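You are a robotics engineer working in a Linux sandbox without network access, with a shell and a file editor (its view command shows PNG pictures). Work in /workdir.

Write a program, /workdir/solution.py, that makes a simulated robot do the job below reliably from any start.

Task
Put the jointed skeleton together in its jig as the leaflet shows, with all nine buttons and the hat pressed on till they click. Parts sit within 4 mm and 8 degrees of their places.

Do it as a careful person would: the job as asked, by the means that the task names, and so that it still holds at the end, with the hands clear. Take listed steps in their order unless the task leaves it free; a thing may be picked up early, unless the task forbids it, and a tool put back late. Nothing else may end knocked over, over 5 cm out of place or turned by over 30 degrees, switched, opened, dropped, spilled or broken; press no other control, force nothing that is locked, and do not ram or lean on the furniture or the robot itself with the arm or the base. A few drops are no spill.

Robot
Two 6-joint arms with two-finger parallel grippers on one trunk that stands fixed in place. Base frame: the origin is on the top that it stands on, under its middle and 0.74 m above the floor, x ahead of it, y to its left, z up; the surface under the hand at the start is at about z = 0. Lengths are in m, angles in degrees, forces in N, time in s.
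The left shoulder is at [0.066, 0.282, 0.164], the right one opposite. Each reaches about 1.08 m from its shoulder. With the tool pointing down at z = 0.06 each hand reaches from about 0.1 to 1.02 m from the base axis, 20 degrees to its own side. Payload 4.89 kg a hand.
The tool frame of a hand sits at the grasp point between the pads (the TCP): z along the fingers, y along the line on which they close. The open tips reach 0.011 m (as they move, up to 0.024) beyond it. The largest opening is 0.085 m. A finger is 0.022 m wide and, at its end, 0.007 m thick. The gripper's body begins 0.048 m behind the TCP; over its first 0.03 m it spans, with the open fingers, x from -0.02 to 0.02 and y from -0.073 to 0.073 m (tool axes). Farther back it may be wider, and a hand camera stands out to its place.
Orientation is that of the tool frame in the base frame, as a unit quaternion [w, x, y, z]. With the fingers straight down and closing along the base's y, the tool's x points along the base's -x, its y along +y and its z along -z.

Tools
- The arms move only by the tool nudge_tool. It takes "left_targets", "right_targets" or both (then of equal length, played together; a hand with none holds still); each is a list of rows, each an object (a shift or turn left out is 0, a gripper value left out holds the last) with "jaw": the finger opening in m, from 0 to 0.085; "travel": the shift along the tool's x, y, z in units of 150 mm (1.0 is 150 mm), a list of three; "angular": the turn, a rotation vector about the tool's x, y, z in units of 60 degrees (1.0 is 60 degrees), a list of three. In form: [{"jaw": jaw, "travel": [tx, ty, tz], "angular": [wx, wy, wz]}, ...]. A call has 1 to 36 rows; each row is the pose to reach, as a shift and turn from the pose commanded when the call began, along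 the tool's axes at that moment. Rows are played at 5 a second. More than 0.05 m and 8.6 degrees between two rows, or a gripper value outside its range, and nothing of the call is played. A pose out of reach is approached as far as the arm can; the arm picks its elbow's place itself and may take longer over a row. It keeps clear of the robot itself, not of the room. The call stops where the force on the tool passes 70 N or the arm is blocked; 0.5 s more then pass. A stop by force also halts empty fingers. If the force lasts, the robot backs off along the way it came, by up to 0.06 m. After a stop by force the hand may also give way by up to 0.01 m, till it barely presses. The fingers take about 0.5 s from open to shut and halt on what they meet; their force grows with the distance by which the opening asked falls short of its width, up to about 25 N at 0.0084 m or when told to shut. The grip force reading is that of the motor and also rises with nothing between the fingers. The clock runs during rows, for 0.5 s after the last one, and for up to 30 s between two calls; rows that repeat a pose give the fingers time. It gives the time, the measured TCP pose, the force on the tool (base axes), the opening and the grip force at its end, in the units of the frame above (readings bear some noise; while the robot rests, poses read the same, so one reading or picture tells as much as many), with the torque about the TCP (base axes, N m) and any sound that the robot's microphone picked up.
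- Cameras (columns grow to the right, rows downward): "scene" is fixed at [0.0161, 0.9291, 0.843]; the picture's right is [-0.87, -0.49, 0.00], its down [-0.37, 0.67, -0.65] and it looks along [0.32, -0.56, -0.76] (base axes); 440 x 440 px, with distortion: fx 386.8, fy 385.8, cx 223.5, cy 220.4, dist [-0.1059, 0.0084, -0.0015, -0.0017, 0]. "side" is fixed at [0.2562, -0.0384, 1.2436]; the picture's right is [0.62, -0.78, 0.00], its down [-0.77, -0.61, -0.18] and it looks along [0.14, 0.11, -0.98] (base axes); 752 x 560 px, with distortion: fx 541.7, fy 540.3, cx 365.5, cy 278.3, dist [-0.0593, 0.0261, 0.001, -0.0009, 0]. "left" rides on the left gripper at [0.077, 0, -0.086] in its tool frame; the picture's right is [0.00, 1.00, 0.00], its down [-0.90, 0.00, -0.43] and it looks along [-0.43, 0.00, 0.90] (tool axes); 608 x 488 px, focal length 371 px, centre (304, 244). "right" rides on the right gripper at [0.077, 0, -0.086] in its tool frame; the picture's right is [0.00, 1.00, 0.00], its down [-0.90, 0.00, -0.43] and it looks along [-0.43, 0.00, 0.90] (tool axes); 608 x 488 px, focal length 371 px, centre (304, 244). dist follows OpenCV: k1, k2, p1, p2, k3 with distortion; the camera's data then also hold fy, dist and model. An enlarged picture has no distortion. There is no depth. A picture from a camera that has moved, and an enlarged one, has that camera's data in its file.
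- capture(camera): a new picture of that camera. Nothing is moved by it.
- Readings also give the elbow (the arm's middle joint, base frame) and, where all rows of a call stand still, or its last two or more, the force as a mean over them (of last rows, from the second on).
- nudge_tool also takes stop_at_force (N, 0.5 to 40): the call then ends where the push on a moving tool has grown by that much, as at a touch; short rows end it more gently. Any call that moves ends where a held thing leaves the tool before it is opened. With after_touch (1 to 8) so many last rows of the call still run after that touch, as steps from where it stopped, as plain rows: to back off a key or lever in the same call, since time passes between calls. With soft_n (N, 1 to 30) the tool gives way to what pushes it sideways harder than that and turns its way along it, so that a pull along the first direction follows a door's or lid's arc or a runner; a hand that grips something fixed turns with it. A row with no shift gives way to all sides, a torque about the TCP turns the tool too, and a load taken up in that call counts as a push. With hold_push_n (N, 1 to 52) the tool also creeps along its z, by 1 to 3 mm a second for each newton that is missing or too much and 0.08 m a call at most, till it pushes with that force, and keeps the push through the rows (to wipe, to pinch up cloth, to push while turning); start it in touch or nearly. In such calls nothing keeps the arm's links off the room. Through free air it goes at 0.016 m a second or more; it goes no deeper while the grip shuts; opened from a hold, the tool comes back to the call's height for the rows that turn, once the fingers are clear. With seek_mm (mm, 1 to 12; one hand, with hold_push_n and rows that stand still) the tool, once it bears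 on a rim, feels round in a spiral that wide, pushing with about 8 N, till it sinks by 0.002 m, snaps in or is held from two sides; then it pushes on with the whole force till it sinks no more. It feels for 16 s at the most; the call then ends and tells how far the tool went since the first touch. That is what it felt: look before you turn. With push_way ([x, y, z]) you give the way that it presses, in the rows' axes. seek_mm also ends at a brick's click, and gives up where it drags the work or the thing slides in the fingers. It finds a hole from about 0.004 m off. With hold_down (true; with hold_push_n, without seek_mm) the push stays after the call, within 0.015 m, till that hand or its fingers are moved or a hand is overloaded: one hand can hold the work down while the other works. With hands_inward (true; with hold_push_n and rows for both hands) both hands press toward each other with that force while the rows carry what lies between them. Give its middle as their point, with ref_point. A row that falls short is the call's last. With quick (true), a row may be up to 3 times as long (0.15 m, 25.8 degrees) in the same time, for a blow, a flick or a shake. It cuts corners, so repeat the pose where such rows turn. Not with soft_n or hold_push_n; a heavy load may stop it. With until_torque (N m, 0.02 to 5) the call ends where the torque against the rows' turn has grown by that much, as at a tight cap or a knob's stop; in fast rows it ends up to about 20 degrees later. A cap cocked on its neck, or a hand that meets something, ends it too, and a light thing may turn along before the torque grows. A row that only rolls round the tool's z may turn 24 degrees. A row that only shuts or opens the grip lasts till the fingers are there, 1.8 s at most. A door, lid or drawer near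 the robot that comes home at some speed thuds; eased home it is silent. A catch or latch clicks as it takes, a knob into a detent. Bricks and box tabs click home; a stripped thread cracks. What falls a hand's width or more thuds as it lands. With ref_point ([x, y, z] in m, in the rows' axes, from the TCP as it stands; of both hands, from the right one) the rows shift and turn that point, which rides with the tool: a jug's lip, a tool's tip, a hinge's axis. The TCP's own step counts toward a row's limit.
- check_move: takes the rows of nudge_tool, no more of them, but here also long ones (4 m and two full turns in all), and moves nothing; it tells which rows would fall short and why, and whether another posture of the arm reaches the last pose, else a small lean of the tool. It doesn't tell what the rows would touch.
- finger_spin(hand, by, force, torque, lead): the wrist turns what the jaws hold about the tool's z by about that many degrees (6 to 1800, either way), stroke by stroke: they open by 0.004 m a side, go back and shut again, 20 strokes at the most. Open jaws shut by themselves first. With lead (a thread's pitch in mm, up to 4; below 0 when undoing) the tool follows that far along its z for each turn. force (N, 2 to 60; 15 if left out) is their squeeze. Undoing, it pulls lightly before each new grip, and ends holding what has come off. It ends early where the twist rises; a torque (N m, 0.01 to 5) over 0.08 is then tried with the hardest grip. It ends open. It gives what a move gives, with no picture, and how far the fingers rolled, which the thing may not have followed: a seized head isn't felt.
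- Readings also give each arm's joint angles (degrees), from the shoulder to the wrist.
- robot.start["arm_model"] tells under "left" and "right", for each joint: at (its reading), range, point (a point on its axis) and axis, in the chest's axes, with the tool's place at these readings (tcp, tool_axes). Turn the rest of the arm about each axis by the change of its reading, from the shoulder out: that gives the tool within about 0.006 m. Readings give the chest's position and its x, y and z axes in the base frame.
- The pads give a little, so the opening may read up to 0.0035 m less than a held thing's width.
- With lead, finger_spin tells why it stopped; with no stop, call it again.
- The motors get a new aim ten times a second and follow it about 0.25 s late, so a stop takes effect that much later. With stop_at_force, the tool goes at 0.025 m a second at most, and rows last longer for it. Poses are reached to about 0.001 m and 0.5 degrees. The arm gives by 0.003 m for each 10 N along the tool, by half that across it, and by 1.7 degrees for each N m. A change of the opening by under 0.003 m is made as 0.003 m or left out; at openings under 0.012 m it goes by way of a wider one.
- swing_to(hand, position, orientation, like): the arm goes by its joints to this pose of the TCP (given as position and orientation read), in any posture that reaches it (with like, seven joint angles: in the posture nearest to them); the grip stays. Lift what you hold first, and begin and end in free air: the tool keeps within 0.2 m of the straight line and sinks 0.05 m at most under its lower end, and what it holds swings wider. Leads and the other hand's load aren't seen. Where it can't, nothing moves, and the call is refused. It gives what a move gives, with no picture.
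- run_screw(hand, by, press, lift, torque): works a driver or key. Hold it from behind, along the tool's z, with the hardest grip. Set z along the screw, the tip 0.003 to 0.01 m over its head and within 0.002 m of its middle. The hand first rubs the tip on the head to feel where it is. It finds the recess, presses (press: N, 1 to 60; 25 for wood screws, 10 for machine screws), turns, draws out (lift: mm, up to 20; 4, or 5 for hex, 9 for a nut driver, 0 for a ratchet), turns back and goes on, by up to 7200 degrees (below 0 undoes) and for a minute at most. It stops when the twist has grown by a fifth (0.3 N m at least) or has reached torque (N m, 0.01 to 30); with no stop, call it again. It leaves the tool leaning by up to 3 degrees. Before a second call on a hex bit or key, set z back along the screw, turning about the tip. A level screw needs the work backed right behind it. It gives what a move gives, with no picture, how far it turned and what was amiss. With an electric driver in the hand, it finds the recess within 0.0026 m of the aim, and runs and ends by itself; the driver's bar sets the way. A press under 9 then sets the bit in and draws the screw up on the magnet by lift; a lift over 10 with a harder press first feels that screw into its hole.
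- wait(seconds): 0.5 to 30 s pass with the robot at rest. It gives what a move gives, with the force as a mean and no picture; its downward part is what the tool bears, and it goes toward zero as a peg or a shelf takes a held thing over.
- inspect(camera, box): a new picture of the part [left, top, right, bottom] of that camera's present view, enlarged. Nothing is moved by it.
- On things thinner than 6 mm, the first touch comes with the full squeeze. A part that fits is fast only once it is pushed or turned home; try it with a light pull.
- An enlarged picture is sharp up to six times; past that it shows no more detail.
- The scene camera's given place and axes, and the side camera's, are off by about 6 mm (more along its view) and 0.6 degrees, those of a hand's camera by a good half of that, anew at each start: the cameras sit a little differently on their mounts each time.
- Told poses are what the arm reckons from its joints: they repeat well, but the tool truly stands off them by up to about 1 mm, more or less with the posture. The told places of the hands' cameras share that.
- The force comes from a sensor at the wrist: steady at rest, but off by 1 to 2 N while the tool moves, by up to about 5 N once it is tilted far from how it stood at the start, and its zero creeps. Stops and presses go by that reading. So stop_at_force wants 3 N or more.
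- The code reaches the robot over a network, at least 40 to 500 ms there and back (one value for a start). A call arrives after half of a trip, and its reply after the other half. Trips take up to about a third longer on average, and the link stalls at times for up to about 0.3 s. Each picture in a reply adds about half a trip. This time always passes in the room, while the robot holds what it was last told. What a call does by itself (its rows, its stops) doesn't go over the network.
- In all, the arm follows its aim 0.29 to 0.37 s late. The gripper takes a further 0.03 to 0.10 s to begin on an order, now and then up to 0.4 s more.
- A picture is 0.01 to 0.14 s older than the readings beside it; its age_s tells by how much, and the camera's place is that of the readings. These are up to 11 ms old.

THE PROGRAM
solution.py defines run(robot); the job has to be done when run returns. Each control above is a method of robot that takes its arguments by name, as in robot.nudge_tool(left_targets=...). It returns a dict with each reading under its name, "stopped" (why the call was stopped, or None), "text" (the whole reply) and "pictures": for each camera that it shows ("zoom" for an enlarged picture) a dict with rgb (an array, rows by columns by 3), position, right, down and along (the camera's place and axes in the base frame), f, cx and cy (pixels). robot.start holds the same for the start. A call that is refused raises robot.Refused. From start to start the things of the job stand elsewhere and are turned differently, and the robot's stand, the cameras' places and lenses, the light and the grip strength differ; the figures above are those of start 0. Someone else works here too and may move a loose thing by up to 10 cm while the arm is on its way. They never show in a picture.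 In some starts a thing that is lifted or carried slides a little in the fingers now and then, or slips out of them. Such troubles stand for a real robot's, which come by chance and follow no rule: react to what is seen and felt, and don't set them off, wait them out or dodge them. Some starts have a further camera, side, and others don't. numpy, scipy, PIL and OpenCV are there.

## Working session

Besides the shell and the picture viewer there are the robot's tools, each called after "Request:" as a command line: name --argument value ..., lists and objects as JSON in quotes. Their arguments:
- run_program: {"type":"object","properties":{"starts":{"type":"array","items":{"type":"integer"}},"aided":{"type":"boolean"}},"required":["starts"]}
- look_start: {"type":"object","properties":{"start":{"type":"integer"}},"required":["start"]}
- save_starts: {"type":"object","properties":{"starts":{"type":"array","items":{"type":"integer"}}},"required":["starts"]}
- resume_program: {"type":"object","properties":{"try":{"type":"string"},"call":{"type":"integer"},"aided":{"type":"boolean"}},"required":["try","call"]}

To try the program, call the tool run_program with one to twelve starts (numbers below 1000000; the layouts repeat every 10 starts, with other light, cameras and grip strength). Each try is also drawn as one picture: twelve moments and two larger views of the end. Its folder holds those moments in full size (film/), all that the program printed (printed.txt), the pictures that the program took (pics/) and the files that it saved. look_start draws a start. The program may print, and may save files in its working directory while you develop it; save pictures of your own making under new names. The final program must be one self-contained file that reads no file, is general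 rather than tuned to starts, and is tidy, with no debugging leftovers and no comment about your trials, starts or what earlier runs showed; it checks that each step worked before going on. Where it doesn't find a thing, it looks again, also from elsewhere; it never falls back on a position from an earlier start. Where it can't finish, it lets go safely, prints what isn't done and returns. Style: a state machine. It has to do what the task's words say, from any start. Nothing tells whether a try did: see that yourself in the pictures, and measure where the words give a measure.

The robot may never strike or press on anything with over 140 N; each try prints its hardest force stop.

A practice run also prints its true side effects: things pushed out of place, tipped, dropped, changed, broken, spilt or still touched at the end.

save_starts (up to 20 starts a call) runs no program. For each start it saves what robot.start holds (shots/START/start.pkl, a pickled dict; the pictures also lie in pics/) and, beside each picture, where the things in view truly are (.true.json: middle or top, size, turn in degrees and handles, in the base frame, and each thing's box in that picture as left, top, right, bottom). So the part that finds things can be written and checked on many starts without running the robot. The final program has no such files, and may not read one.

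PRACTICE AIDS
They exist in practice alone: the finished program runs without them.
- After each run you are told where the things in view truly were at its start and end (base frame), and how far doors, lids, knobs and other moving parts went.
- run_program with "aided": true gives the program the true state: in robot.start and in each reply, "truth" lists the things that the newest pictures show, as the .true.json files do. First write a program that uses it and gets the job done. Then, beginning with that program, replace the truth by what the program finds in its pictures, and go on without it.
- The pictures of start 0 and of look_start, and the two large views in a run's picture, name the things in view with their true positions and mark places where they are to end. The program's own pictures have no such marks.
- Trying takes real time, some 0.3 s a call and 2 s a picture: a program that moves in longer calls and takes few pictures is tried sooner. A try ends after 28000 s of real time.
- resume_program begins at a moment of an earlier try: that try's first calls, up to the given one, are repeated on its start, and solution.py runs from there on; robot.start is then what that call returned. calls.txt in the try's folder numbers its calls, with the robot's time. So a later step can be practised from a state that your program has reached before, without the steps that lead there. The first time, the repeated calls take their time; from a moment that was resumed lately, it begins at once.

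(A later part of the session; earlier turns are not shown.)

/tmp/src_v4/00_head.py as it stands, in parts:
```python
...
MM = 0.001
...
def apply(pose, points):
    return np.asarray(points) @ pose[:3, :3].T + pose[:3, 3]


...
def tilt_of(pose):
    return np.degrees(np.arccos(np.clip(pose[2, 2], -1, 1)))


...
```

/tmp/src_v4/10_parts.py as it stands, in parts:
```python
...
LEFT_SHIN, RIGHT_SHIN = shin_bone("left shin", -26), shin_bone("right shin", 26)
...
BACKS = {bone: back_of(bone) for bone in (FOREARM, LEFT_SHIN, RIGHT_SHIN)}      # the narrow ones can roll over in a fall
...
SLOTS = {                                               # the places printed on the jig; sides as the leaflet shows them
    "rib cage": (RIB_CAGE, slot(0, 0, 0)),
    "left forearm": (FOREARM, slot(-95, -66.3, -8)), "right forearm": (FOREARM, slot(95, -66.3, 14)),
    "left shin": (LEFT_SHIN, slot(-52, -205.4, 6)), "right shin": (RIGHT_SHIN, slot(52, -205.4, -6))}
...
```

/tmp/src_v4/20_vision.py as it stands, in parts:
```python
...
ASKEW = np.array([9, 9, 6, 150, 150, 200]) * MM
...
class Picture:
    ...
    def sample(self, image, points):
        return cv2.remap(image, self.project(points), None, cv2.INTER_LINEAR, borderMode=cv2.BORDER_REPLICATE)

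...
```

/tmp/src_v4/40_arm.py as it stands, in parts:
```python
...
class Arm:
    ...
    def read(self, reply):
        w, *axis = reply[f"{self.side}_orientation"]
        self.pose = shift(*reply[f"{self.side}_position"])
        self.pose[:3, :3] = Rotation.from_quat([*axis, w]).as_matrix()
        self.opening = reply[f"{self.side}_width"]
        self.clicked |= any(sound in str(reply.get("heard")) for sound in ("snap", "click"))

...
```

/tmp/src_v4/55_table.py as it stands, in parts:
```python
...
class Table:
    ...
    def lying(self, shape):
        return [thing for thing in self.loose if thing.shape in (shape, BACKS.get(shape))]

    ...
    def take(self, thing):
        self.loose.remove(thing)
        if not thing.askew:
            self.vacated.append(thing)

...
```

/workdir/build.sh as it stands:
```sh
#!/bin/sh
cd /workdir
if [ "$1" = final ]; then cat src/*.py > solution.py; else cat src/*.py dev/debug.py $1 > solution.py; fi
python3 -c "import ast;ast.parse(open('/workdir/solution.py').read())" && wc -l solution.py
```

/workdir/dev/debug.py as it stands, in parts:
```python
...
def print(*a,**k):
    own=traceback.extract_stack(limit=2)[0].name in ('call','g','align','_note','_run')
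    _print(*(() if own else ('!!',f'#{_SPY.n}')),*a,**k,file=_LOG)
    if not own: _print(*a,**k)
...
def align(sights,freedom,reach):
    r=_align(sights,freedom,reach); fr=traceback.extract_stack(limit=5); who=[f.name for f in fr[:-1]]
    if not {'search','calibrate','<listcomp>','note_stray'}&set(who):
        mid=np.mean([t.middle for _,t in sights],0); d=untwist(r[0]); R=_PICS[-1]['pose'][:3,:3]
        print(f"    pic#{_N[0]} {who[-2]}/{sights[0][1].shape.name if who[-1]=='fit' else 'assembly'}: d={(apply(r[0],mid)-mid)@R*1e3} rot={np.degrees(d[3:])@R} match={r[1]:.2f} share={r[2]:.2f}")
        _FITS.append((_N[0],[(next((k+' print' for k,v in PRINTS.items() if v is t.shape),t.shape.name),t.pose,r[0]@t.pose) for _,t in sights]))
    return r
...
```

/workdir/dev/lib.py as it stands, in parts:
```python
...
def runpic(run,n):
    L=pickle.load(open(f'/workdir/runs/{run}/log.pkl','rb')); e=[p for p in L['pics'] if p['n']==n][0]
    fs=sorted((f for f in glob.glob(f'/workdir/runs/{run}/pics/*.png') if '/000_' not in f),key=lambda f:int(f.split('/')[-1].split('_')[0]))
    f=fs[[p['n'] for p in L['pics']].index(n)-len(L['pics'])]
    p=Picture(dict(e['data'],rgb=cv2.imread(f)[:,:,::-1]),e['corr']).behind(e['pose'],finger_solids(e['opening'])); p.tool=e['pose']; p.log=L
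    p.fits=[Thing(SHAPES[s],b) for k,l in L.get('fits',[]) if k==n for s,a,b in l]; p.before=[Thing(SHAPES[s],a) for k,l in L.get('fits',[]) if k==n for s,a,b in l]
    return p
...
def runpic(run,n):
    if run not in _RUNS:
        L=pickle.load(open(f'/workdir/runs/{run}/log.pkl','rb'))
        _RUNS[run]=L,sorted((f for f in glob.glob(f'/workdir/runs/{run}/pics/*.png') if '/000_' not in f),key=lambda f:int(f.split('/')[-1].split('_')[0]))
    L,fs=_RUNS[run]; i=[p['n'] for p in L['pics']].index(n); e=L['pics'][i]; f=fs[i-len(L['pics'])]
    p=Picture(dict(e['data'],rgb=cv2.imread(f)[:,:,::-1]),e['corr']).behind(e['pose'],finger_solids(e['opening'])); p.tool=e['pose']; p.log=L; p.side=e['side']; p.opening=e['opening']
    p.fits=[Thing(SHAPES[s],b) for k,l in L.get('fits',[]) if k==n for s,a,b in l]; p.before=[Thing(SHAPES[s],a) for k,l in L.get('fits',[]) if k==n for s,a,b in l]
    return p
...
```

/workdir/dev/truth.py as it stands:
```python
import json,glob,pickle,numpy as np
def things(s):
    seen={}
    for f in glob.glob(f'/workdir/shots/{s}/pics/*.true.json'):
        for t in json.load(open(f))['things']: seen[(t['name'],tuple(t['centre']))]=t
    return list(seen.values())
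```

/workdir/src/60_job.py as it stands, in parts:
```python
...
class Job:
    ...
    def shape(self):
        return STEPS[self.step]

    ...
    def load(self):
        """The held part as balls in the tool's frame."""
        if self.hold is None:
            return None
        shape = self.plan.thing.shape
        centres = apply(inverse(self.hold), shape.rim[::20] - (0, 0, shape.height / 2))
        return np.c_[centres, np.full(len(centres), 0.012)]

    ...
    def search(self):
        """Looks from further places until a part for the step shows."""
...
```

```bash
cd /workdir; cut -c1-200 runs/025_start50/log.txt
```

```text
    pic#535 remeasure/assembly: d=[-0.71 -0.06  0.65] rot=[ 0.01 -0.02  0.26] match=0.88 share=0.76
    pic#535 fit_or_askew/upper arm: d=[ 0.53 -0.37 -0.  ] rot=[-0.   -0.   -0.73] match=0.85 share=0.78
    pic#535 fit_or_askew/upper arm: d=[ 0.41 -0.74 -1.96] rot=[-0.14  1.48 -0.89] match=0.84 share=0.79
    pic#535 fit_or_askew/upper arm: d=[ 0.34  0.52 -0.01] rot=[0.   0.   0.16] match=0.89 share=0.74
    pic#535 fit_or_askew/upper arm: d=[ 3.54 -2.27 -6.46] rot=[-16.67  -7.89  -1.41] match=0.44 share=0.76
    pic#535 fit_or_askew/thigh: d=[ 0.2  -1.14 -0.  ] rot=[0.  0.  0.3] match=0.85 share=0.91
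    pic#535 fit_or_askew/thigh: d=[  2.33  -1.1  -10.93] rot=[-9.09 -7.5  -1.24] match=0.88 share=0.93
    pic#535 fit_or_askew/thigh: d=[-0.    0.37 -0.01] rot=[0.   0.   0.25] match=0.89 share=0.91
    pic#535 fit_or_askew/thigh: d=[ 2.01  0.66 -5.17] rot=[-4.45 -3.13 -0.75] match=0.89 share=0.91
    pic#535 fit_or_askew/skull: d=[-0.14 -0.59 -0.02] rot=[-0.    0.    0.56] match=0.92 share=0.94
    pic#535 fit_or_askew/skull: d=[ 0.91 -2.82 -3.83] rot=[-0.1   0.32  0.8 ] match=0.94 share=0.94
    pic#535 fit_or_askew/rib cage: d=[ 0.03  0.03 -0.07] rot=[-0.   -0.   -0.32] match=1.00 share=0.60
    pic#535 fit_or_askew/rib cage: d=[ 0.35 -0.05 -1.22] rot=[ 0.23 -0.46 -0.29] match=1.00 share=0.60
    pic#535 fit_or_askew/forearm: d=[ 0.35 -0.64 -0.01] rot=[0.   0.   0.28] match=0.93 share=0.72
    pic#535 fit_or_askew/forearm: d=[-0.22 -0.42 -5.99] rot=[-1.41  0.44  0.37] match=0.95 share=0.71
    pic#535 fit_or_askew/forearm: d=[ 0.03 -0.2  -0.01] rot=[-0.   -0.01 -0.57] match=0.96 share=0.76
    pic#535 fit_or_askew/forearm: d=[ 2.43 -0.39 -3.9 ] rot=[-1.99 -2.52 -1.14] match=0.96 share=0.75
    pic#535 fit_or_askew/left shin: d=[ 0.07  0.97 -0.01] rot=[0.   0.   0.47] match=1.00 share=0.75
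    pic#535 fit_or_askew/left shin: d=[ 0.52  2.98 -4.09] rot=[-0.24 -0.41  0.35] match=0.99 share=0.74
    pic#535 fit_or_askew/right shin: d=[-0.14 -0.01 -0.  ] rot=[0.   0.   0.27] match=1.00 share=0.76
    pic#535 fit_or_askew/right shin: d=[ 1.44  1.93 -3.96] rot=[-0.28  0.09  0.35] match=1.00 share=0.75
  #535 measure -> choose
    #538 check: 21 rows: left hand would fall short: row 19, 20, 21 (row 19: the arm would meet the other arm; short by 0.005 m and 0.0 degrees; no clear posture reaches the l
[883.0s @535 10s] left knee button: left at (88.1,-322.1,0.0 y0.0 t0.0) offers=0 lean=30 w=16 idle=105.0 cost=27.2
    pic#542 approach/button: d=[ 1.31 -0.35 -0.8 ] rot=[ 0. -0.  0.] match=1.00 share=1.00
    pic#542 approach/button: d=[ 1.46 -0.38 -1.05] rot=[-0.41 -0.5   0.24] match=1.00 share=1.00
    #543 left hand out of reach, approached as far as the arm can: row 3 (row 3: the arm would meet the robot's body; short by 0.015 m and 0.0 degrees)
!! #543 left knee button: the left arm fell short
  #545 recover -> choose
    #546 check: 9 rows: left hand would fall short: row 6, 7, 8, 9 (row 6: the arm would meet the robot's body; short by 0.009 m and 0.0 degrees; no clear posture reaches the
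[905.0s @545 21s] left knee button: right at (88.1,-320.6,0.0 y0.0 t0.0) offers=0 lean=45 w=16 idle=60.0 cost=26.3
    pic#554 approach/button: d=[0.39 0.91 0.35] rot=[ 0.  0. -0.] match=1.00 share=1.00
    pic#554 approach/button: d=[ 0.61  0.91 -0.24] rot=[-0.08  0.33 -0.08] match=1.00 share=1.00
    #558 r n=7 [6] -> p=[  89.6 -311.1   27.8] F=[0.3, 0.5, -2.0] w=0.0227  
       short 0.3 side [ 0.03 -0.1 ]
    #564 r n=16 [3] -> p=[ 204.1 -200.1   27.8] F=[0.1, 1.1, -2.8] w=0.0159  STOP
       short 8.4 side [0.4  1.47]
  #566 set_aside -> choose
[939.5s @566 41s] left knee button: left at (200.0,-210.0,0.0 y0.3 t0.0) offers=3 lean=0 w=16 idle=105.0 cost=2.2
    pic#573 approach/button: d=[-0.26  1.9  -0.04] rot=[-0. -0.  0.] match=1.00 share=1.00
    pic#573 approach/button: d=[ 0.1   1.85 -0.69] rot=[-0.7  -0.34 -0.  ] match=1.00 share=1.00
    #576 l n=6 [6] -> p=[ 202.6 -209.5   26.2] F=[0.2, 0.6, 0.2] w=0.0227  
       short -0.6 side [ 0.62 -0.6 ]
    pic#581 sight/button: d=[ 2.85 -0.77  0.1 ] rot=[0. 0. 0.] match=1.00 share=0.48
    pic#581 sight/assembly: d=[-0.28  0.18  0.62] rot=[ 0.   -0.01  0.29] match=0.94 share=0.32
    #584 l n=6 [7] -> p=[296.3 -12.7  52.8] F=[-1.4, 1.4, 0.1] w=0.0159 {'heard': 'snap'} STOP
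       short 3.6 side [0.04 0.35]
    pic#587 check/assembly: d=[-0.14 -0.02  0.36] rot=[0.02 0.1  0.22] match=0.93 share=0.44
    pic#587 check/button: d=[-0.35 -0.27 -0.75] rot=[-0.19 -0.68 -0.  ] match=1.00 share=1.00
    pic#587 check/button: d=[-0.75 -0.24 -0.  ] rot=[-0. -0. -0.] match=1.00 share=1.00
  #605 search -> choose
[980.7s @605 76s] right knee button: left at (448.4,513.0,0.0 y0.0 t0.0) offers=3 lean=0 w=16 idle=60.0 cost=0.4
    pic#608 approach/button: d=[-0.06 -0.27 -0.07] rot=[-0. -0. -0.] match=1.00 share=1.00
    pic#608 approach/button: d=[ 0.63 -0.29 -1.21] rot=[-0.02 -1.59  0.01] match=1.00 share=1.00
    #611 l n=5 [6] -> p=[448.7 512.7  26.7] F=[0.6, 1.0, 0.8] w=0.0232  
       short -0.1 side [0.02 0.12]
    pic#616 sight/button: d=[-0.65 -0.65 -0.03] rot=[ 0. -0.  0.] match=1.00 share=0.46
    pic#616 sight/assembly: d=[-0.19 -0.52  0.38] rot=[-0.02  0.03  0.19] match=0.93 share=0.32
    #619 l n=6 [7] -> p=[397.3 -11.4  53. ] F=[0.2, 0.6, 2.4] w=0.0159  STOP
       short 3.5 side [0.21 0.19]
    #620 l n=5 [25] -> p=[397.9 -11.3  51.7] F=[-2.9, 3.6, 18.7] w=0.0159 {'heard': 'snap'} 
       short 7.4 side [0.02 0.21]
    pic#624 check/assembly: d=[-0.37 -0.81  0.03] rot=[-0.14 -0.01  0.14] match=0.75 share=0.39
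    pic#624 check/button: d=[ 0.68 -0.11 -1.4 ] rot=[ 0.04 -0.28  0.  ] match=1.00 share=1.00
    pic#624 check/button: d=[-0.03 -0.09 -0.01] rot=[ 0.   -0.    0.01] match=1.00 share=1.00
    pic#627 remeasure/assembly: d=[-0.47 -0.4   0.45] rot=[-0.01  0.09  0.28] match=0.92 share=0.74
    pic#627 fit_or_askew/upper arm: d=[-0.01  0.06 -0.  ] rot=[-0.   -0.   -0.06] match=0.85 share=0.77
    pic#627 fit_or_askew/upper arm: d=[-0.13 -0.44 -2.24] rot=[ 0.15  4.04 -0.54] match=0.83 share=0.79
    pic#627 fit_or_askew/upper arm: d=[ 0.12  0.21 -0.01] rot=[-0.   -0.    0.02] match=0.71 share=0.75
    pic#627 fit_or_askew/upper arm: d=[  8.88  -5.78 -17.05] rot=[-9.57  6.5  -5.13] match=0.46 share=0.76
    pic#627 fit_or_askew/thigh: d=[-0.31 -0.11 -0.  ] rot=[ 0.   -0.   -0.23] match=0.92 share=0.79
    pic#627 fit_or_askew/thigh: d=[ 1.17  1.62 -9.58] rot=[-2.53 -7.93 -0.86] match=0.85 share=0.85
    pic#627 fit_or_askew/thigh: d=[ 0.37 -0.12 -0.  ] rot=[-0.    0.    0.43] match=0.86 share=0.79
    pic#627 fit_or_askew/thigh: d=[ 1.    0.1  -1.22] rot=[-2.95 -7.61  0.26] match=0.82 share=0.79
    pic#627 fit_or_askew/skull: d=[ 0.05  0.01 -0.03] rot=[-0.   -0.   -0.01] match=0.92 share=0.94
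    pic#627 fit_or_askew/skull: d=[ 1.05 -2.05 -3.61] rot=[0.09 0.12 0.18] match=0.94 share=0.94
    pic#627 fit_or_askew/rib cage: d=[-0.01  0.1  -0.06] rot=[-0. -0. -0.] match=1.00 share=0.60
    pic#627 fit_or_askew/rib cage: d=[ 0.26  0.04 -1.04] rot=[ 0.13 -0.37 -0.01] match=1.00 share=0.60
    pic#627 fit_or_askew/forearm: d=[-0.09  0.15 -0.01] rot=[0.   0.   0.01] match=0.94 share=0.73
    pic#627 fit_or_askew/forearm: d=[-0.65  0.29 -5.83] rot=[-2.52  1.66  0.15] match=0.95 share=0.72
    pic#627 fit_or_askew/forearm: d=[ 0.02  0.16 -0.01] rot=[ 0.   -0.    0.05] match=0.94 share=0.77
    pic#627 fit_or_askew/forearm: d=[ 2.59  0.03 -4.14] rot=[-1.71 -1.99 -0.53] match=0.96 share=0.76
    pic#627 fit_or_askew/left shin: d=[-0.22 -0.4  -0.  ] rot=[0.   0.   0.29] match=0.99 share=0.75
    pic#627 fit_or_askew/left shin: d=[ 0.21  1.48 -3.62] rot=[ 0.03 -0.65  0.17] match=1.00 share=0.74
    pic#627 fit_or_askew/right shin: d=[ 0.47 -0.2  -0.  ] rot=[ 0.   -0.    0.02] match=1.00 share=0.76
    pic#627 fit_or_askew/right shin: d=[ 2.17  1.93 -4.2 ] rot=[-0.12  0.37  0.16] match=1.00 share=0.76
  #627 measure -> choose
    #630 check: 21 rows: left hand would fall short: row 17, 18, 19, 20, 21 (row 17: the arm would meet the robot's body; short by 0.012 m and 0.0 degrees; no clear posture re
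[1013.7s @627 107s] hat: left at (153.2,-329.9,0.0 y-104.0 t0.0) offers=0 lean=15 w=36 idle=160.0 cost=11.4
    pic#634 approach/hat: d=[ 0.61 -0.25 -0.46] rot=[0.02 0.01 0.07] match=0.85 share=1.00
    pic#634 approach/hat: d=[ 0.66 -0.2  -1.29] rot=[ 0.85  1.56 -0.06] match=0.92 share=1.00
    #636 l n=5 [6] -> p=[ 164.8 -330.4   26.7] F=[0.0, 1.5, 1.6] w=0.0429  
       short 0.1 side [0.38 0.35]
    #642 l n=12 [3] -> p=[ 229.8 -239.    26.7] F=[0.4, 0.5, 2.3] w=0.0359  STOP
       short 7.7 side [0.64 0.54]
  #644 set_aside -> choose
[1033.4s @644 119s] hat: left at (218.5,-237.1,0.0 y-104.0 t0.0) offers=3 lean=0 w=36 idle=105.0 cost=1.4
    pic#649 approach/hat: d=[-0.46 -0.44 -0.34] rot=[-0.    0.01 -0.29] match=0.84 share=1.00
    pic#649 approach/hat: d=[-0.4 -0.4 -1.4] rot=[ 0.78  2.56 -0.23] match=0.93 share=1.00
    #652 l n=5 [6] -> p=[ 229.8 -240.4   24.9] F=[0.9, 0.8, 1.3] w=0.0429  
       short 0.4 side [-0.02 -0.24]
    #656 l n=20 [] -> p=[390.3  81.   74.1] F=[1.0, -0.1, 0.5] w=0.0  stopped in row 11 (left hand): the held thing left the tool; the commanded pose is now the measured one
!! #656 hat: stopped in row 11 (left hand): the held thing left the tool; the commanded pose is now the measured one
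  #659 recover -> look_nearby
  #670 look_nearby -> choose
    pic#673 remeasure/assembly: d=[-0.6  -0.05  0.47] rot=[-0.07 -0.02  0.27] match=0.91 share=0.74
    pic#673 fit_or_askew/upper arm: d=[-0.06  0.04 -0.  ] rot=[-0.   -0.    0.13] match=0.84 share=0.78
    pic#673 fit_or_askew/upper arm: d=[-0.14 -0.13 -0.87] rot=[-1.13  1.67  0.04] match=0.83 share=0.78
    pic#673 fit_or_askew/upper arm: d=[ 0.2   0.28 -0.  ] rot=[-0.   -0.   -0.05] match=0.83 share=0.75
    pic#673 fit_or_askew/upper arm: d=[0.01 1.31 2.23] rot=[ -0.11 -11.8    3.52] match=0.47 share=0.76
    pic#673 fit_or_askew/thigh: d=[ 0.07 -0.25 -0.01] rot=[-0.    0.   -0.22] match=0.87 share=0.80
    pic#673 fit_or_askew/thigh: d=[  2.33   1.17 -13.44] rot=[-8.21 -7.66 -1.77] match=0.90 share=0.85
    pic#673 fit_or_askew/thigh: d=[ 0.34 -0.41  0.  ] rot=[-0.    0.   -0.56] match=0.75 share=0.78
    pic#673 fit_or_askew/thigh: d=[ 3.62 -1.28 -7.55] rot=[-10.6  -10.74  -3.43] match=0.56 share=0.74
    pic#673 fit_or_askew/skull: d=[-0.01 -0.01 -0.03] rot=[-0.   -0.    0.02] match=0.90 share=0.95
    pic#673 fit_or_askew/skull: d=[ 0.95 -2.01 -3.49] rot=[-0.06  0.21  0.25] match=0.91 share=0.95
    pic#673 fit_or_askew/rib cage: d=[-0.06  0.01 -0.07] rot=[-0.    0.   -0.12] match=1.00 share=0.60
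    pic#673 fit_or_askew/rib cage: d=[ 0.22 -0.05 -1.16] rot=[ 0.22 -0.21 -0.1 ] match=1.00 share=0.60
    pic#673 fit_or_askew/forearm: d=[ 0.    0.01 -0.01] rot=[ 0.    0.   -0.03] match=0.95 share=0.71
    pic#673 fit_or_askew/forearm: d=[-0.51  0.21 -5.4 ] rot=[-1.53  0.49  0.07] match=0.95 share=0.70
    pic#673 fit_or_askew/forearm: d=[ 0.04  0.1  -0.01] rot=[ 0.   -0.   -0.13] match=0.94 share=0.76
    pic#673 fit_or_askew/forearm: d=[ 2.09 -0.05 -3.29] rot=[-1.8  -2.51 -0.63] match=0.96 share=0.76
    pic#673 fit_or_askew/left shin: d=[-0.04 -0.13 -0.01] rot=[ 0.   -0.    0.03] match=0.99 share=0.75
    pic#673 fit_or_askew/left shin: d=[ 0.33  1.81 -3.25] rot=[ 0.62 -0.36 -0.06] match=0.99 share=0.74
    pic#673 fit_or_askew/right shin: d=[-0.04  0.01 -0.  ] rot=[ 0.   -0.   -0.07] match=1.00 share=0.76
    pic#673 fit_or_askew/right shin: d=[ 1.57  2.26 -4.01] rot=[0.38 0.82 0.29] match=1.00 share=0.75
  #673 measure -> choose
  #676 search -> choose
[1075.6s @676 150s] hat: left at (385.8,38.1,32.5 y-40.9 t24.9) offers=0 lean=0 w=36 idle=60.0 cost=9.3 ASKEW
    pic#680 approach/hat: d=[-2.12  1.18  0.99] rot=[ 1.42 -2.42  6.07] match=0.30 share=1.00
    pic#680 approach/hat: d=[ 6.99 -3.29  3.75] rot=[ 1.01 -3.11 -2.48] match=0.85 share=1.00
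    #685 l n=8 [6] -> p=[406.5  47.9  41.3] F=[1.8, 0.7, 1.7] w=0.0435  
       short -0.1 side [0.5  0.46]
    #691 l n=12 [3] -> p=[ 379.8 -179.9   23.9] F=[0.7, 0.7, 1.0] w=0.0359  STOP
       short 10.4 side [-0.4  -0.33]
  #693 set_aside -> choose
[1108.8s @693 172s] hat: right at (368.2,-181.1,0.0 y-84.6 t0.0) offers=3 lean=0 w=36 idle=60.0 cost=1.8
    pic#700 approach/hat: d=[-0.14  1.04 -0.12] rot=[-0.    0.   -0.04] match=0.94 share=1.00
    pic#700 approach/hat: d=[-0.25  0.98 -0.69] rot=[-1.54  2.19 -0.18] match=0.96 share=1.00
    #703 r n=5 [6] -> p=[ 378.8 -179.9   24.3] F=[0.6, 0.2, -0.4] w=0.0429  
       short -0.2 side [ 0.07 -0.24]
    pic#708 sight/hat: d=[-0.71  0.18  0.07] rot=[-0.15 -0.12 -0.74] match=0.92 share=0.54
    pic#708 sight/assembly: d=[2.08 0.84 0.24] rot=[-0.02 -0.03 -0.01] match=0.92 share=0.19
    #713 r n=6 [7] -> p=[347.  274.   50.3] F=[-1.0, -0.1, 5.1] w=0.0359  
       short 3.7 side [-0.04 -0.39]
    #715 r n=5 [25] -> p=[346.7 274.1  49. ] F=[-2.3, -2.8, 13.0] w=0.0359 {'heard': 'snap'} 
       short 7.5 side [ 0.07 -0.28]
    pic#719 check/assembly: d=[1.43 1.34 0.48] rot=[-0.03 -0.05 -0.11] match=0.92 share=0.25
    pic#719 check/hat: d=[ 2.09 -0.3  -2.72] rot=[ 1.45 -2.66  0.12] match=0.89 share=1.00
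    pic#719 check/hat: d=[-0.05 -0.16 -0.02] rot=[-0.    0.    0.12] match=0.73 share=1.00
!! #722 The skeleton is put together.
END clock 1142.7 calls 722 pics 29 203s
```

View /workdir/runs/025_start50/film.png

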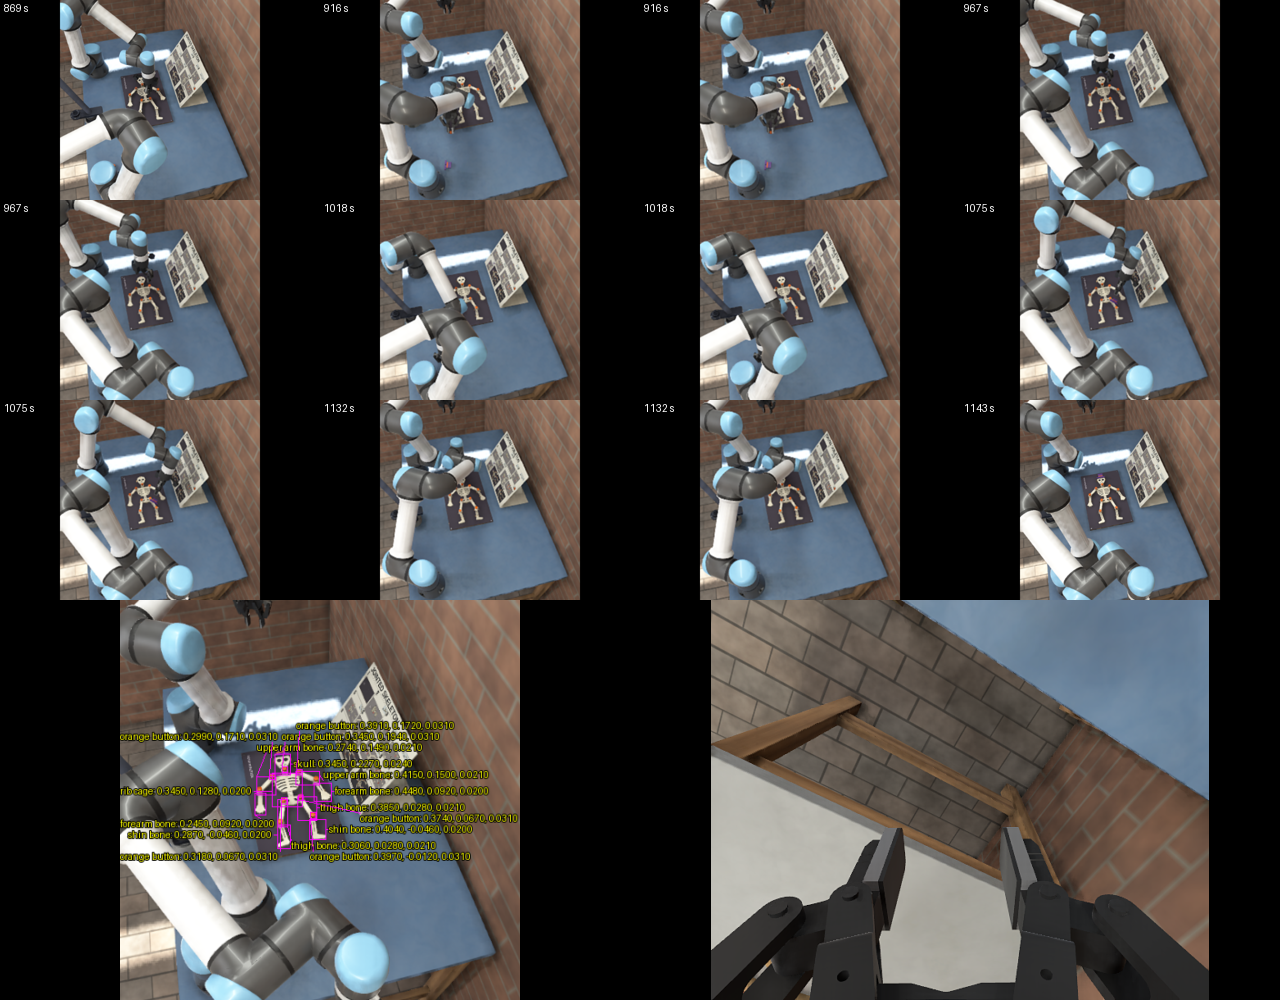

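```bash
cd /workdir; python3 - <<'EOF'
p='dev/debug.py'; s=open(p).read()
s=s.replace("if not {'search','calibrate','<listcomp>','note_stray'}&set(who):","if not {'search','calibrate','<listcomp>','note_stray'}&set(who) and not ('remeasure' in who and 'fit_or_askew' in who):")
open(p,'w').write(s)
EOF
python3 dev/mkresume.py 022_start50 153 166; cat >> /tmp/resume.py <<'EOF'
def _EXTRA(job):
    job.step='left shin'; job.table.take(job.table.lying(LEFT_SHIN)[0]); job.lost_at=np.array([0.46,0.51,0.05]); job.arm=job.arms['left']
    global STEPS
    STEPS={k:v for k,v in STEPS.items() if k in SLOTS and k!='right shin'}
    return job.look_nearby
EOF
./build.sh /tmp/resume.py
```

```text
1550 solution.py
```

Request:
resume_program --try "022_start50" --call 166

```text
start 50: the program ran to its end; ended at 572 s after 127 calls; force stops 0; side effects: none; picture: runs/026_start50/film.png
truly, at the start (base frame, m): rib cage middle [0.269, 0.396, 0.011], turned -6.0 degrees; forearm bone middle [0.138, 0.618, 0.011], turned 120.0 degrees; shin bone middle [0.584, 0.629, 0.011], turned -100.0 degrees; forearm bone middle [0.328, -0.19, 0.011], turned 125.0 degrees; shin bone middle [0.445, -0.187, 0.011], turned -165.0 degrees; skull middle [0.105, -0.23, 0.007], turned -104.0 degrees; upper arm bone middle [0.34, 0.672, 0.004], turned 147.0 degrees; thigh bone middle [0.605, 0.53, 0.004], turned 122.0 degrees; upper arm bone middle [0.666, -0.343, 0.004], turned 1.0 degrees; thigh bone middle [0.639, -0.139, 0.004], turned -11.0 degrees; orange button middle [0.39, 0.371, 0.006], turned 164.0 degrees; orange button middle [0.427, 0.415, 0.006], turned 71.0 degrees; orange button middle [0.592, 0.46, 0.006], turned 11.0 degrees; orange button middle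 [0.449, 0.513, 0.006], turned -9.0 degrees; orange button middle [0.472, -0.414, 0.006], turned -11.0 degrees; orange button middle [0.272, -0.347, 0.006], turned -72.0 degrees
truly, at the end (base frame, m): rib cage middle [0.345, 0.128, 0.02], turned 0.0 degrees; forearm bone middle [0.449, 0.093, 0.02], turned 14.0 degrees; shin bone middle [0.45, 0.498, 0.005], turned -16.0 degrees; forearm bone middle [0.245, 0.092, 0.02], turned -8.0 degrees; shin bone middle [0.445, -0.187, 0.011], turned -165.0 degrees; skull middle [0.105, -0.23, 0.007], turned -104.0 degrees; upper arm bone middle [0.34, 0.672, 0.004], turned 147.0 degrees; thigh bone middle [0.605, 0.53, 0.004], turned 122.0 degrees; upper arm bone middle [0.666, -0.343, 0.004], turned 1.0 degrees; thigh bone middle [0.639, -0.139, 0.004], turned -11.0 degrees; orange button middle [0.39, 0.371, 0.006], turned 164.0 degrees; orange button middle [0.427, 0.415, 0.006], turned 71.0 degrees; orange button middle [0.592, 0.46, 0.006], turned 11.0 degrees; orange button middle [0.449, 0.511, 0.006], turned -8.0 degrees; orange button middle [0.472, -0.414, 0.006], turned -11.0 degrees; orange button middle [0.272, -0.347, 0.006], turned -72.0 degrees
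left shin: no part for it is found within reach
Not done: left shin.
```

```bash
cd /workdir; cut -c1-200 runs/026_start50/log.txt; python3 - <<'EOF'
import pickle
L=pickle.load(open('/workdir/runs/026_start50/log.pkl','rb')); print([(p['n'],p['side'][0]) for p in L['pics']][:14])
EOF
cat dev/show.py
```

```text
  #185 look_nearby -> choose
!! #291 left shin: no part for it is found within reach
  #291 search -> finish
!! #293 Not done: left shin.
END clock 572.3 calls 293 pics 60 411s
[(171, 'l'), (172, 'l'), (173, 'l'), (174, 'l'), (175, 'l'), (176, 'l'), (180, 'l'), (181, 'l'), (182, 'l'), (183, 'l'), (184, 'l'), (185, 'l'), (189, 'l'), (193, 'l')]
exec(open('/workdir/dev/lib.py').read())
# show.py run scale n...
run=sys.argv[1]; sc=float(sys.argv[2]); ims=[]
for n in sys.argv[3:]:
    r=run
    if ':' in n: r,n=n.split(':')
    p=runpic(r,int(n)); p.hidden*=0.3; im=draw(p,p.fits,labels=False); im=cv2.resize(im,(608,488)); cv2.putText(im,n,(5,20),0,0.6,(0,255,255),2); ims.append(im)
sheet(ims,min(len(ims),int(2.7/sc)),'/tmp/g.png',sc)
```

```bash
cd /workdir; python3 dev/show.py 026_start50 0.7 171 172 173 180 181 182
```

```text
(no output)
```

View /tmp/g.png

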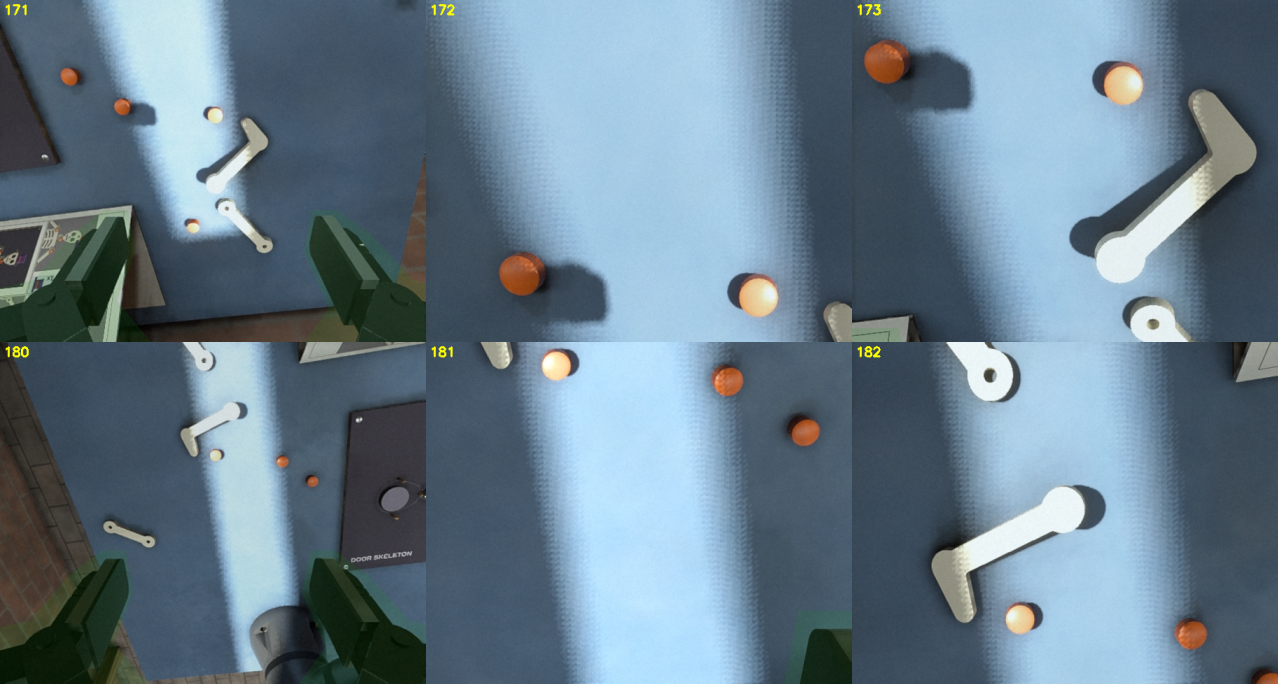

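```bash
cd /workdir; cat > /tmp/ns.py <<'EOF'
exec(open('/workdir/dev/lib.py').read())
for n in (171,173,180,182):
    p=runpic('026_start50',n)
    for floor in (0.005,0.015,0.025):
        for t in p.search([LEFT_SHIN,BACKS[LEFT_SHIN],RIGHT_SHIN],floor,ASKEW,0.55):
            rim, normals = t.shape.rim, t.shape.normals
            inner, outer = (p.sample(p.rgb, apply(t.pose, rim + way * normals)[None])[0] + 1 for way in (-3 * MM, 4 * MM))
            y=np.median(np.log(inner[:, 1] / inner[:, 2] * outer[:, 2] / outer[:, 1]))
            print(n,floor,t.shape.name,(t.middle*1e3).round(),'tilt',round(tilt_of(t.pose)),'match',round(t.match,2),round(t.share,2),'yellow',round(float(y),2),np.median(inner,0),np.median(outer,0))
EOF
python3 /tmp/ns.py
```

```text
171 0.005 left shin [595. 540.  16.] tilt 4 match 0.7 1.0 yellow 0.12 [182.9375  183.0625  175.29297] [ 76.572266  90.89453  104.42578 ]
171 0.005 left shin [583. 535.  22.] tilt 4 match 0.59 1.0 yellow 0.08 [212.03711 218.      207.66016] [106.25    124.40625 132.6289 ]
171 0.005 left shin [514. 533.  19.] tilt 14 match 0.66 1.0 yellow 0.06 [229.03711 238.32031 239.0625 ] [68.106445 83.32031  97.54004 ]
171 0.005 left shin [598. 518.  16.] tilt 1 match 0.69 1.0 yellow 0.07 [228.63477 237.35938 232.22949] [ 86.66211  95.40625 102.60156]
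171 0.005 left shin [498. 522.  14.] tilt 17 match 0.57 1.0 yellow 0.06 [223.34375 233.27734 239.18164] [77.046875 86.80469  93.51172 ]
171 0.005 back of the left shin [498. 522.  15.] tilt 14 match 0.99 1.0 yellow 0.11 [228.8457  238.03516 238.24805] [64.99219 76.96094 83.90625]
171 0.005 back of the left shin [608. 525.  16.] tilt 1 match 0.71 1.0 yellow 0.12 [199.0625  228.58594 238.27734] [ 87.828125  95.6875   103.      ]
171 0.005 back of the left shin [587. 536.  16.] tilt 1 match 0.69 1.0 yellow 0.08 [228.6875  237.38281 230.80469] [ 82.578125  95.25781  110.625   ]
171 0.005 back of the left shin [599. 519.  17.] tilt 7 match 0.58 1.0 yellow 0.08 [202.84668 231.03516 240.3125 ] [125.37305 143.93555 155.50781]
171 0.005 right shin [498. 522.  15.] tilt 14 match 0.99 1.0 yellow 0.11 [228.8457  238.03516 238.24805] [64.99219 76.96094 83.90625]
171 0.005 right shin [608. 525.  16.] tilt 1 match 0.71 1.0 yellow 0.12 [199.0625  228.58594 238.27734] [ 87.828125  95.6875   103.      ]
171 0.005 right shin [587. 536.  16.] tilt 1 match 0.69 1.0 yellow 0.08 [228.6875  237.38281 230.80469] [ 82.578125  95.25781  110.625   ]
171 0.005 right shin [599. 519.  17.] tilt 7 match 0.58 1.0 yellow 0.08 [202.84668 231.03516 240.3125 ] [125.37305 143.93555 155.50781]
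171 0.015 left shin [585. 538.  24.] tilt 7 match 0.67 1.0 yellow 0.1 [186.27734 192.23828 188.94922] [ 80.32617   96.140625 109.57031 ]
171 0.015 left shin [594. 521.  26.] tilt 11 match 0.71 1.0 yellow 0.09 [215.33008 217.89941 198.11133] [63.398438 81.203125 97.875   ]
171 0.015 left shin [554. 248.  23.] tilt 10 match 0.68 0.72 yellow 0.1 [157.02051 160.5     151.625  ] [59.78125 76.94531 91.     ]
171 0.015 back of the left shin [498. 522.  15.] tilt 13 match 0.99 1.0 yellow 0.11 [228.875   238.03125 238.3125 ] [65.02344 77.0791  84.31641]
171 0.015 back of the left shin [598. 522.  23.] tilt 6 match 0.65 1.0 yellow 0.1 [200.90234 229.42969 239.26562] [ 89.88867 110.52734 122.08203]
171 0.015 back of the left shin [511. 532.  27.] tilt 4 match 0.59 1.0 yellow 0.06 [227.81055 237.98438 238.375  ] [102.0625  114.86328 122.99609]
171 0.015 back of the left shin [583. 536.  21.] tilt 2 match 0.68 1.0 yellow 0.08 [228.40625 237.45703 229.24023] [ 81.74219  95.15625 110.69922]
171 0.015 back of the left shin [587. 539.  23.] tilt 6 match 0.57 1.0 yellow 0.1 [202.55273 204.1836  183.64648] [ 70.58984  90.08984 107.7793 ]
171 0.015 right shin [498. 522.  15.] tilt 13 match 0.99 1.0 yellow 0.11 [228.875   238.03125 238.3125 ] [65.02344 77.0791  84.31641]
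171 0.015 right shin [598. 522.  23.] tilt 6 match 0.65 1.0 yellow 0.1 [200.90234 229.42969 239.26562] [ 89.88867 110.52734 122.08203]
171 0.015 right shin [511. 532.  27.] tilt 4 match 0.59 1.0 yellow 0.06 [227.81055 237.98438 238.375  ] [102.0625  114.86328 122.99609]
171 0.015 right shin [583. 536.  21.] tilt 2 match 0.68 1.0 yellow 0.08 [228.40625 237.45703 229.24023] [ 81.74219  95.15625 110.69922]
171 0.015 right shin [587. 539.  23.] tilt 6 match 0.57 1.0 yellow 0.1 [202.55273 204.1836  183.64648] [ 70.58984  90.08984 107.7793 ]
171 0.025 left shin [578. 537.  34.] tilt 8 match 0.66 1.0 yellow 0.11 [185.76367 189.18555 189.4414 ] [ 79.4043   94.53418 107.84375]
171 0.025 left shin [590. 520.  31.] tilt 10 match 0.71 1.0 yellow 0.09 [213.97266 215.03516 196.0039 ] [64.08984  81.515625 97.75586 ]
171 0.025 left shin [511. 533.  26.] tilt 8 match 0.66 1.0 yellow 0.07 [228.83594 238.29102 239.25   ] [68.078125 83.54297  99.3457  ]
171 0.025 left shin [547. 256.  33.] tilt 12 match 0.66 0.69 yellow 0.1 [156.99414 160.42969 151.40625] [59.375   75.96875 90.59375]
171 0.025 back of the left shin [498. 522.  16.] tilt 11 match 0.98 1.0 yellow 0.1 [228.54688 238.11328 238.125  ] [65.447266 76.98047  84.83789 ]
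171 0.025 back of the left shin [594. 522.  28.] tilt 6 match 0.66 1.0 yellow 0.1 [200.46191 229.26562 238.98047] [ 88.612305 108.94141  118.22656 ]
171 0.025 back of the left shin [509. 532.  30.] tilt 9 match 0.57 1.0 yellow 0.08 [228.84375 238.60156 240.28125] [ 91.125   105.22656 105.65625]
171 0.025 back of the left shin [579. 537.  31.] tilt 10 match 0.71 1.0 yellow 0.09 [214.24414 216.18164 196.71289] [ 71.32617  90.32617 108.5625 ]
171 0.025 right shin [498. 522.  16.] tilt 11 match 0.98 1.0 yellow 0.1 [228.54688 238.11328 238.125  ] [65.447266 76.98047  84.83789 ]
171 0.025 right shin [594. 522.  28.] tilt 6 match 0.66 1.0 yellow 0.1 [200.46191 229.26562 238.98047] [ 88.612305 108.94141  118.22656 ]
171 0.025 right shin [509. 532.  30.] tilt 9 match 0.57 1.0 yellow 0.08 [228.84375 238.60156 240.28125] [ 91.125   105.22656 105.65625]
171 0.025 right shin [579. 537.  31.] tilt 10 match 0.71 1.0 yellow 0.09 [214.24414 216.18164 196.71289] [ 71.32617  90.32617 108.5625 ]
173 0.005 left shin [514. 532.  17.] tilt 9 match 0.72 0.9 yellow 0.1 [228.53125 237.73438 233.79004] [53.117188 66.26367  79.125   ]
173 0.005 back of the left shin [497. 520.  15.] tilt 11 match 1.0 1.0 yellow 0.14 [229.0625  237.83984 232.40723] [49.882812 60.429688 70.69922 ]
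173 0.005 right shin [497. 520.  15.] tilt 11 match 1.0 1.0 yellow 0.14 [229.0625  237.83984 232.40723] [49.882812 60.429688 70.69922 ]
173 0.015 left shin [513. 532.  19.] tilt 7 match 0.73 0.9 yellow 0.11 [228.19727 238.125   234.08203] [53.328125 66.96484  79.6875  ]
173 0.015 back of the left shin [497. 520.  16.] tilt 11 match 1.0 1.0 yellow 0.14 [229.0625  237.72852 232.67773] [49.90625 60.14453 70.59766]
173 0.015 right shin [497. 520.  16.] tilt 11 match 1.0 1.0 yellow 0.14 [229.0625  237.72852 232.67773] [49.90625 60.14453 70.59766]
173 0.025 left shin [512. 531.  21.] tilt 3 match 0.73 0.89 yellow 0.1 [228.84961 238.16211 237.03125] [54.      67.47266 79.5625 ]
173 0.025 back of the left shin [497. 520.  16.] tilt 10 match 1.0 1.0 yellow 0.14 [228.64062 237.68555 233.12012] [50.5625   60.265625 70.640625]
173 0.025 right shin [497. 520.  16.] tilt 10 match 1.0 1.0 yellow 0.14 [228.64062 237.68555 233.12012] [50.5625   60.265625 70.640625]
180 0.005 left shin [329. 677.   8.] tilt 7 match 0.71 1.0 yellow 0.16 [167.      166.78516 149.0625 ] [59.875   76.09473 90.06348]
180 0.005 left shin [486. 510.  19.] tilt 15 match 0.59 1.0 yellow 0.07 [211.89844 220.63477 223.78516] [150.92188 170.125   184.6875 ]
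180 0.005 left shin [345. 667.   4.] tilt 6 match 0.72 1.0 yellow 0.22 [168.41211 167.86328 150.47656] [59.316406 74.40625  89.53516 ]
180 0.005 left shin [505. 517.  18.] tilt 13 match 0.69 1.0 yellow 0.07 [212.45898 221.15625 222.75977] [113.65625 131.21875 139.     ]
180 0.005 back of the left shin [485. 510.  17.] tilt 11 match 0.99 1.0 yellow 0.1 [212.4375  221.3125  222.91797] [ 85.63867 100.05957 109.     ]
180 0.005 back of the left shin [349. 665.  10.] tilt 8 match 0.73 1.0 yellow 0.24 [167.19824 166.70898 148.78125] [59.325195 75.44629  90.78125 ]
180 0.005 back of the left shin [329. 677.   9.] tilt 6 match 0.71 1.0 yellow 0.18 [167.63574 167.88477 150.13672] [60.      75.78125 90.63672]
180 0.005 back of the left shin [ 66. 453.  14.] tilt 3 match 0.58 1.0 yellow 0.01 [114.168945 117.74609  116.734375] [ 99.82324 104.75    105.16406]
180 0.005 right shin [485. 510.  17.] tilt 11 match 0.99 1.0 yellow 0.1 [212.4375  221.3125  222.91797] [ 85.63867 100.05957 109.     ]
180 0.005 right shin [349. 665.  10.] tilt 8 match 0.73 1.0 yellow 0.24 [167.19824 166.70898 148.78125] [59.325195 75.44629  90.78125 ]
180 0.005 right shin [329. 677.   9.] tilt 6 match 0.71 1.0 yellow 0.18 [167.63574 167.88477 150.13672] [60.      75.78125 90.63672]
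180 0.005 right shin [ 66. 453.  14.] tilt 3 match 0.58 1.0 yellow 0.01 [114.168945 117.74609  116.734375] [ 99.82324 104.75    105.16406]
180 0.015 left shin [332. 674.  15.] tilt 9 match 0.7 1.0 yellow 0.16 [167.00781 166.70996 149.2334 ] [60.101562 76.60156  90.66992 ]
180 0.015 left shin [487. 511.  27.] tilt 19 match 0.58 1.0 yellow 0.07 [211.95312 220.71875 223.77344] [155.8711  175.23438 189.25   ]
180 0.015 left shin [350. 665.  12.] tilt 8 match 0.71 1.0 yellow 0.22 [168.3711  167.64746 149.74707] [60.185547 74.875    89.16113 ]
180 0.015 left shin [505. 517.  23.] tilt 14 match 0.68 1.0 yellow 0.07 [212.46875 221.32812 222.875  ] [114.69531 131.4375  139.05469]
180 0.015 back of the left shin [486. 510.  20.] tilt 12 match 0.98 1.0 yellow 0.1 [212.36719 221.29297 222.82812] [ 81.927734  96.271484 108.859375]
180 0.015 back of the left shin [352. 663.  16.] tilt 10 match 0.74 1.0 yellow 0.26 [167.15625 166.96875 148.86914] [59.375   75.92578 91.15625]
180 0.015 back of the left shin [334. 674.  16.] tilt 10 match 0.72 1.0 yellow 0.18 [167.80078 167.875   149.80078] [59.875    75.853516 90.28125 ]
180 0.015 back of the left shin [506. 517.  28.] tilt 20 match 0.56 1.0 yellow 0.07 [211.98633 220.38965 223.15234] [158.28906 184.23828 199.88281]
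180 0.015 back of the left shin [ 77. 454.  23.] tilt 4 match 0.57 1.0 yellow 0.02 [113.92578 117.71094 116.72656] [ 98.72656 103.80078 104.34375]
180 0.015 right shin [486. 510.  20.] tilt 12 match 0.98 1.0 yellow 0.1 [212.36719 221.29297 222.82812] [ 81.927734  96.271484 108.859375]
180 0.015 right shin [352. 663.  16.] tilt 10 match 0.74 1.0 yellow 0.26 [167.15625 166.96875 148.86914] [59.375   75.92578 91.15625]
180 0.015 right shin [334. 674.  16.] tilt 10 match 0.72 1.0 yellow 0.18 [167.80078 167.875   149.80078] [59.875    75.853516 90.28125 ]
180 0.015 right shin [506. 517.  28.] tilt 20 match 0.56 1.0 yellow 0.07 [211.98633 220.38965 223.15234] [158.28906 184.23828 199.88281]
180 0.015 right shin [ 77. 454.  23.] tilt 4 match 0.57 1.0 yellow 0.02 [113.92578 117.71094 116.72656] [ 98.72656 103.80078 104.34375]
180 0.025 left shin [337. 670.  23.] tilt 11 match 0.69 1.0 yellow 0.16 [167.07031 166.8125  148.9375 ] [60.478516 76.64551  91.106445]
180 0.025 left shin [356. 662.  22.] tilt 12 match 0.65 1.0 yellow 0.21 [167.92188 167.56348 149.77344] [59.6875  74.52734 88.9375 ]
180 0.025 left shin [506. 517.  28.] tilt 15 match 0.68 1.0 yellow 0.07 [212.38281 221.21875 222.71875] [114.03418 130.3086  137.17578]
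180 0.025 left shin [487. 512.  32.] tilt 25 match 0.6 1.0 yellow 0.07 [211.74414 220.5625  223.57812] [153.56055 171.35547 184.11328]
180 0.025 back of the left shin [486. 510.  23.] tilt 14 match 0.98 1.0 yellow 0.1 [212.4375  221.27539 222.76465] [ 80.9375   95.17969 109.5625 ]
180 0.025 back of the left shin [357. 660.  24.] tilt 13 match 0.75 1.0 yellow 0.26 [166.83594 166.67969 148.97656] [59.59375 76.1875  91.26172]
180 0.025 back of the left shin [338. 670.  24.] tilt 13 match 0.69 1.0 yellow 0.19 [167.82812 167.48438 149.82812] [59.65625  75.859375 90.79297 ]
180 0.025 right shin [486. 510.  23.] tilt 14 match 0.98 1.0 yellow 0.1 [212.4375  221.27539 222.76465] [ 80.9375   95.17969 109.5625 ]
180 0.025 right shin [357. 660.  24.] tilt 13 match 0.75 1.0 yellow 0.26 [166.83594 166.67969 148.97656] [59.59375 76.1875  91.26172]
180 0.025 right shin [338. 670.  24.] tilt 13 match 0.69 1.0 yellow 0.19 [167.82812 167.48438 149.82812] [59.65625  75.859375 90.79297 ]
182 0.005 left shin [504. 515.  19.] tilt 13 match 0.66 1.0 yellow 0.11 [235.43164 245.21582 246.52344] [106.234375 122.36914  129.16699 ]
182 0.005 back of the left shin [484. 509.  17.] tilt 11 match 1.0 1.0 yellow 0.12 [235.43164 245.25781 246.6289 ] [ 74.       87.99414 101.75   ]
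182 0.005 right shin [484. 509.  17.] tilt 11 match 1.0 1.0 yellow 0.12 [235.43164 245.25781 246.6289 ] [ 74.       87.99414 101.75   ]
182 0.015 left shin [504. 515.  20.] tilt 13 match 0.67 1.0 yellow 0.11 [235.32031 245.35742 246.5664 ] [107.50391 125.6582  129.20508]
182 0.015 back of the left shin [484. 509.  18.] tilt 11 match 1.0 1.0 yellow 0.13 [235.36914 245.29883 246.66016] [ 74.759766  88.291016 102.39844 ]
182 0.015 right shin [484. 509.  18.] tilt 11 match 1.0 1.0 yellow 0.13 [235.36914 245.29883 246.66016] [ 74.759766  88.291016 102.39844 ]
182 0.025 left shin [504. 516.  22.] tilt 13 match 0.67 1.0 yellow 0.11 [235.3418  245.26953 246.625  ] [107.296875 120.04785  129.94727 ]
182 0.025 back of the left shin [485. 509.  20.] tilt 12 match 1.0 1.0 yellow 0.13 [235.4375  245.32812 246.67383] [ 75.234375  89.015625 102.875   ]
182 0.025 right shin [485. 509.  20.] tilt 12 match 1.0 1.0 yellow 0.13 [235.4375  245.32812 246.67383] [ 75.234375  89.015625 102.875   ]
```

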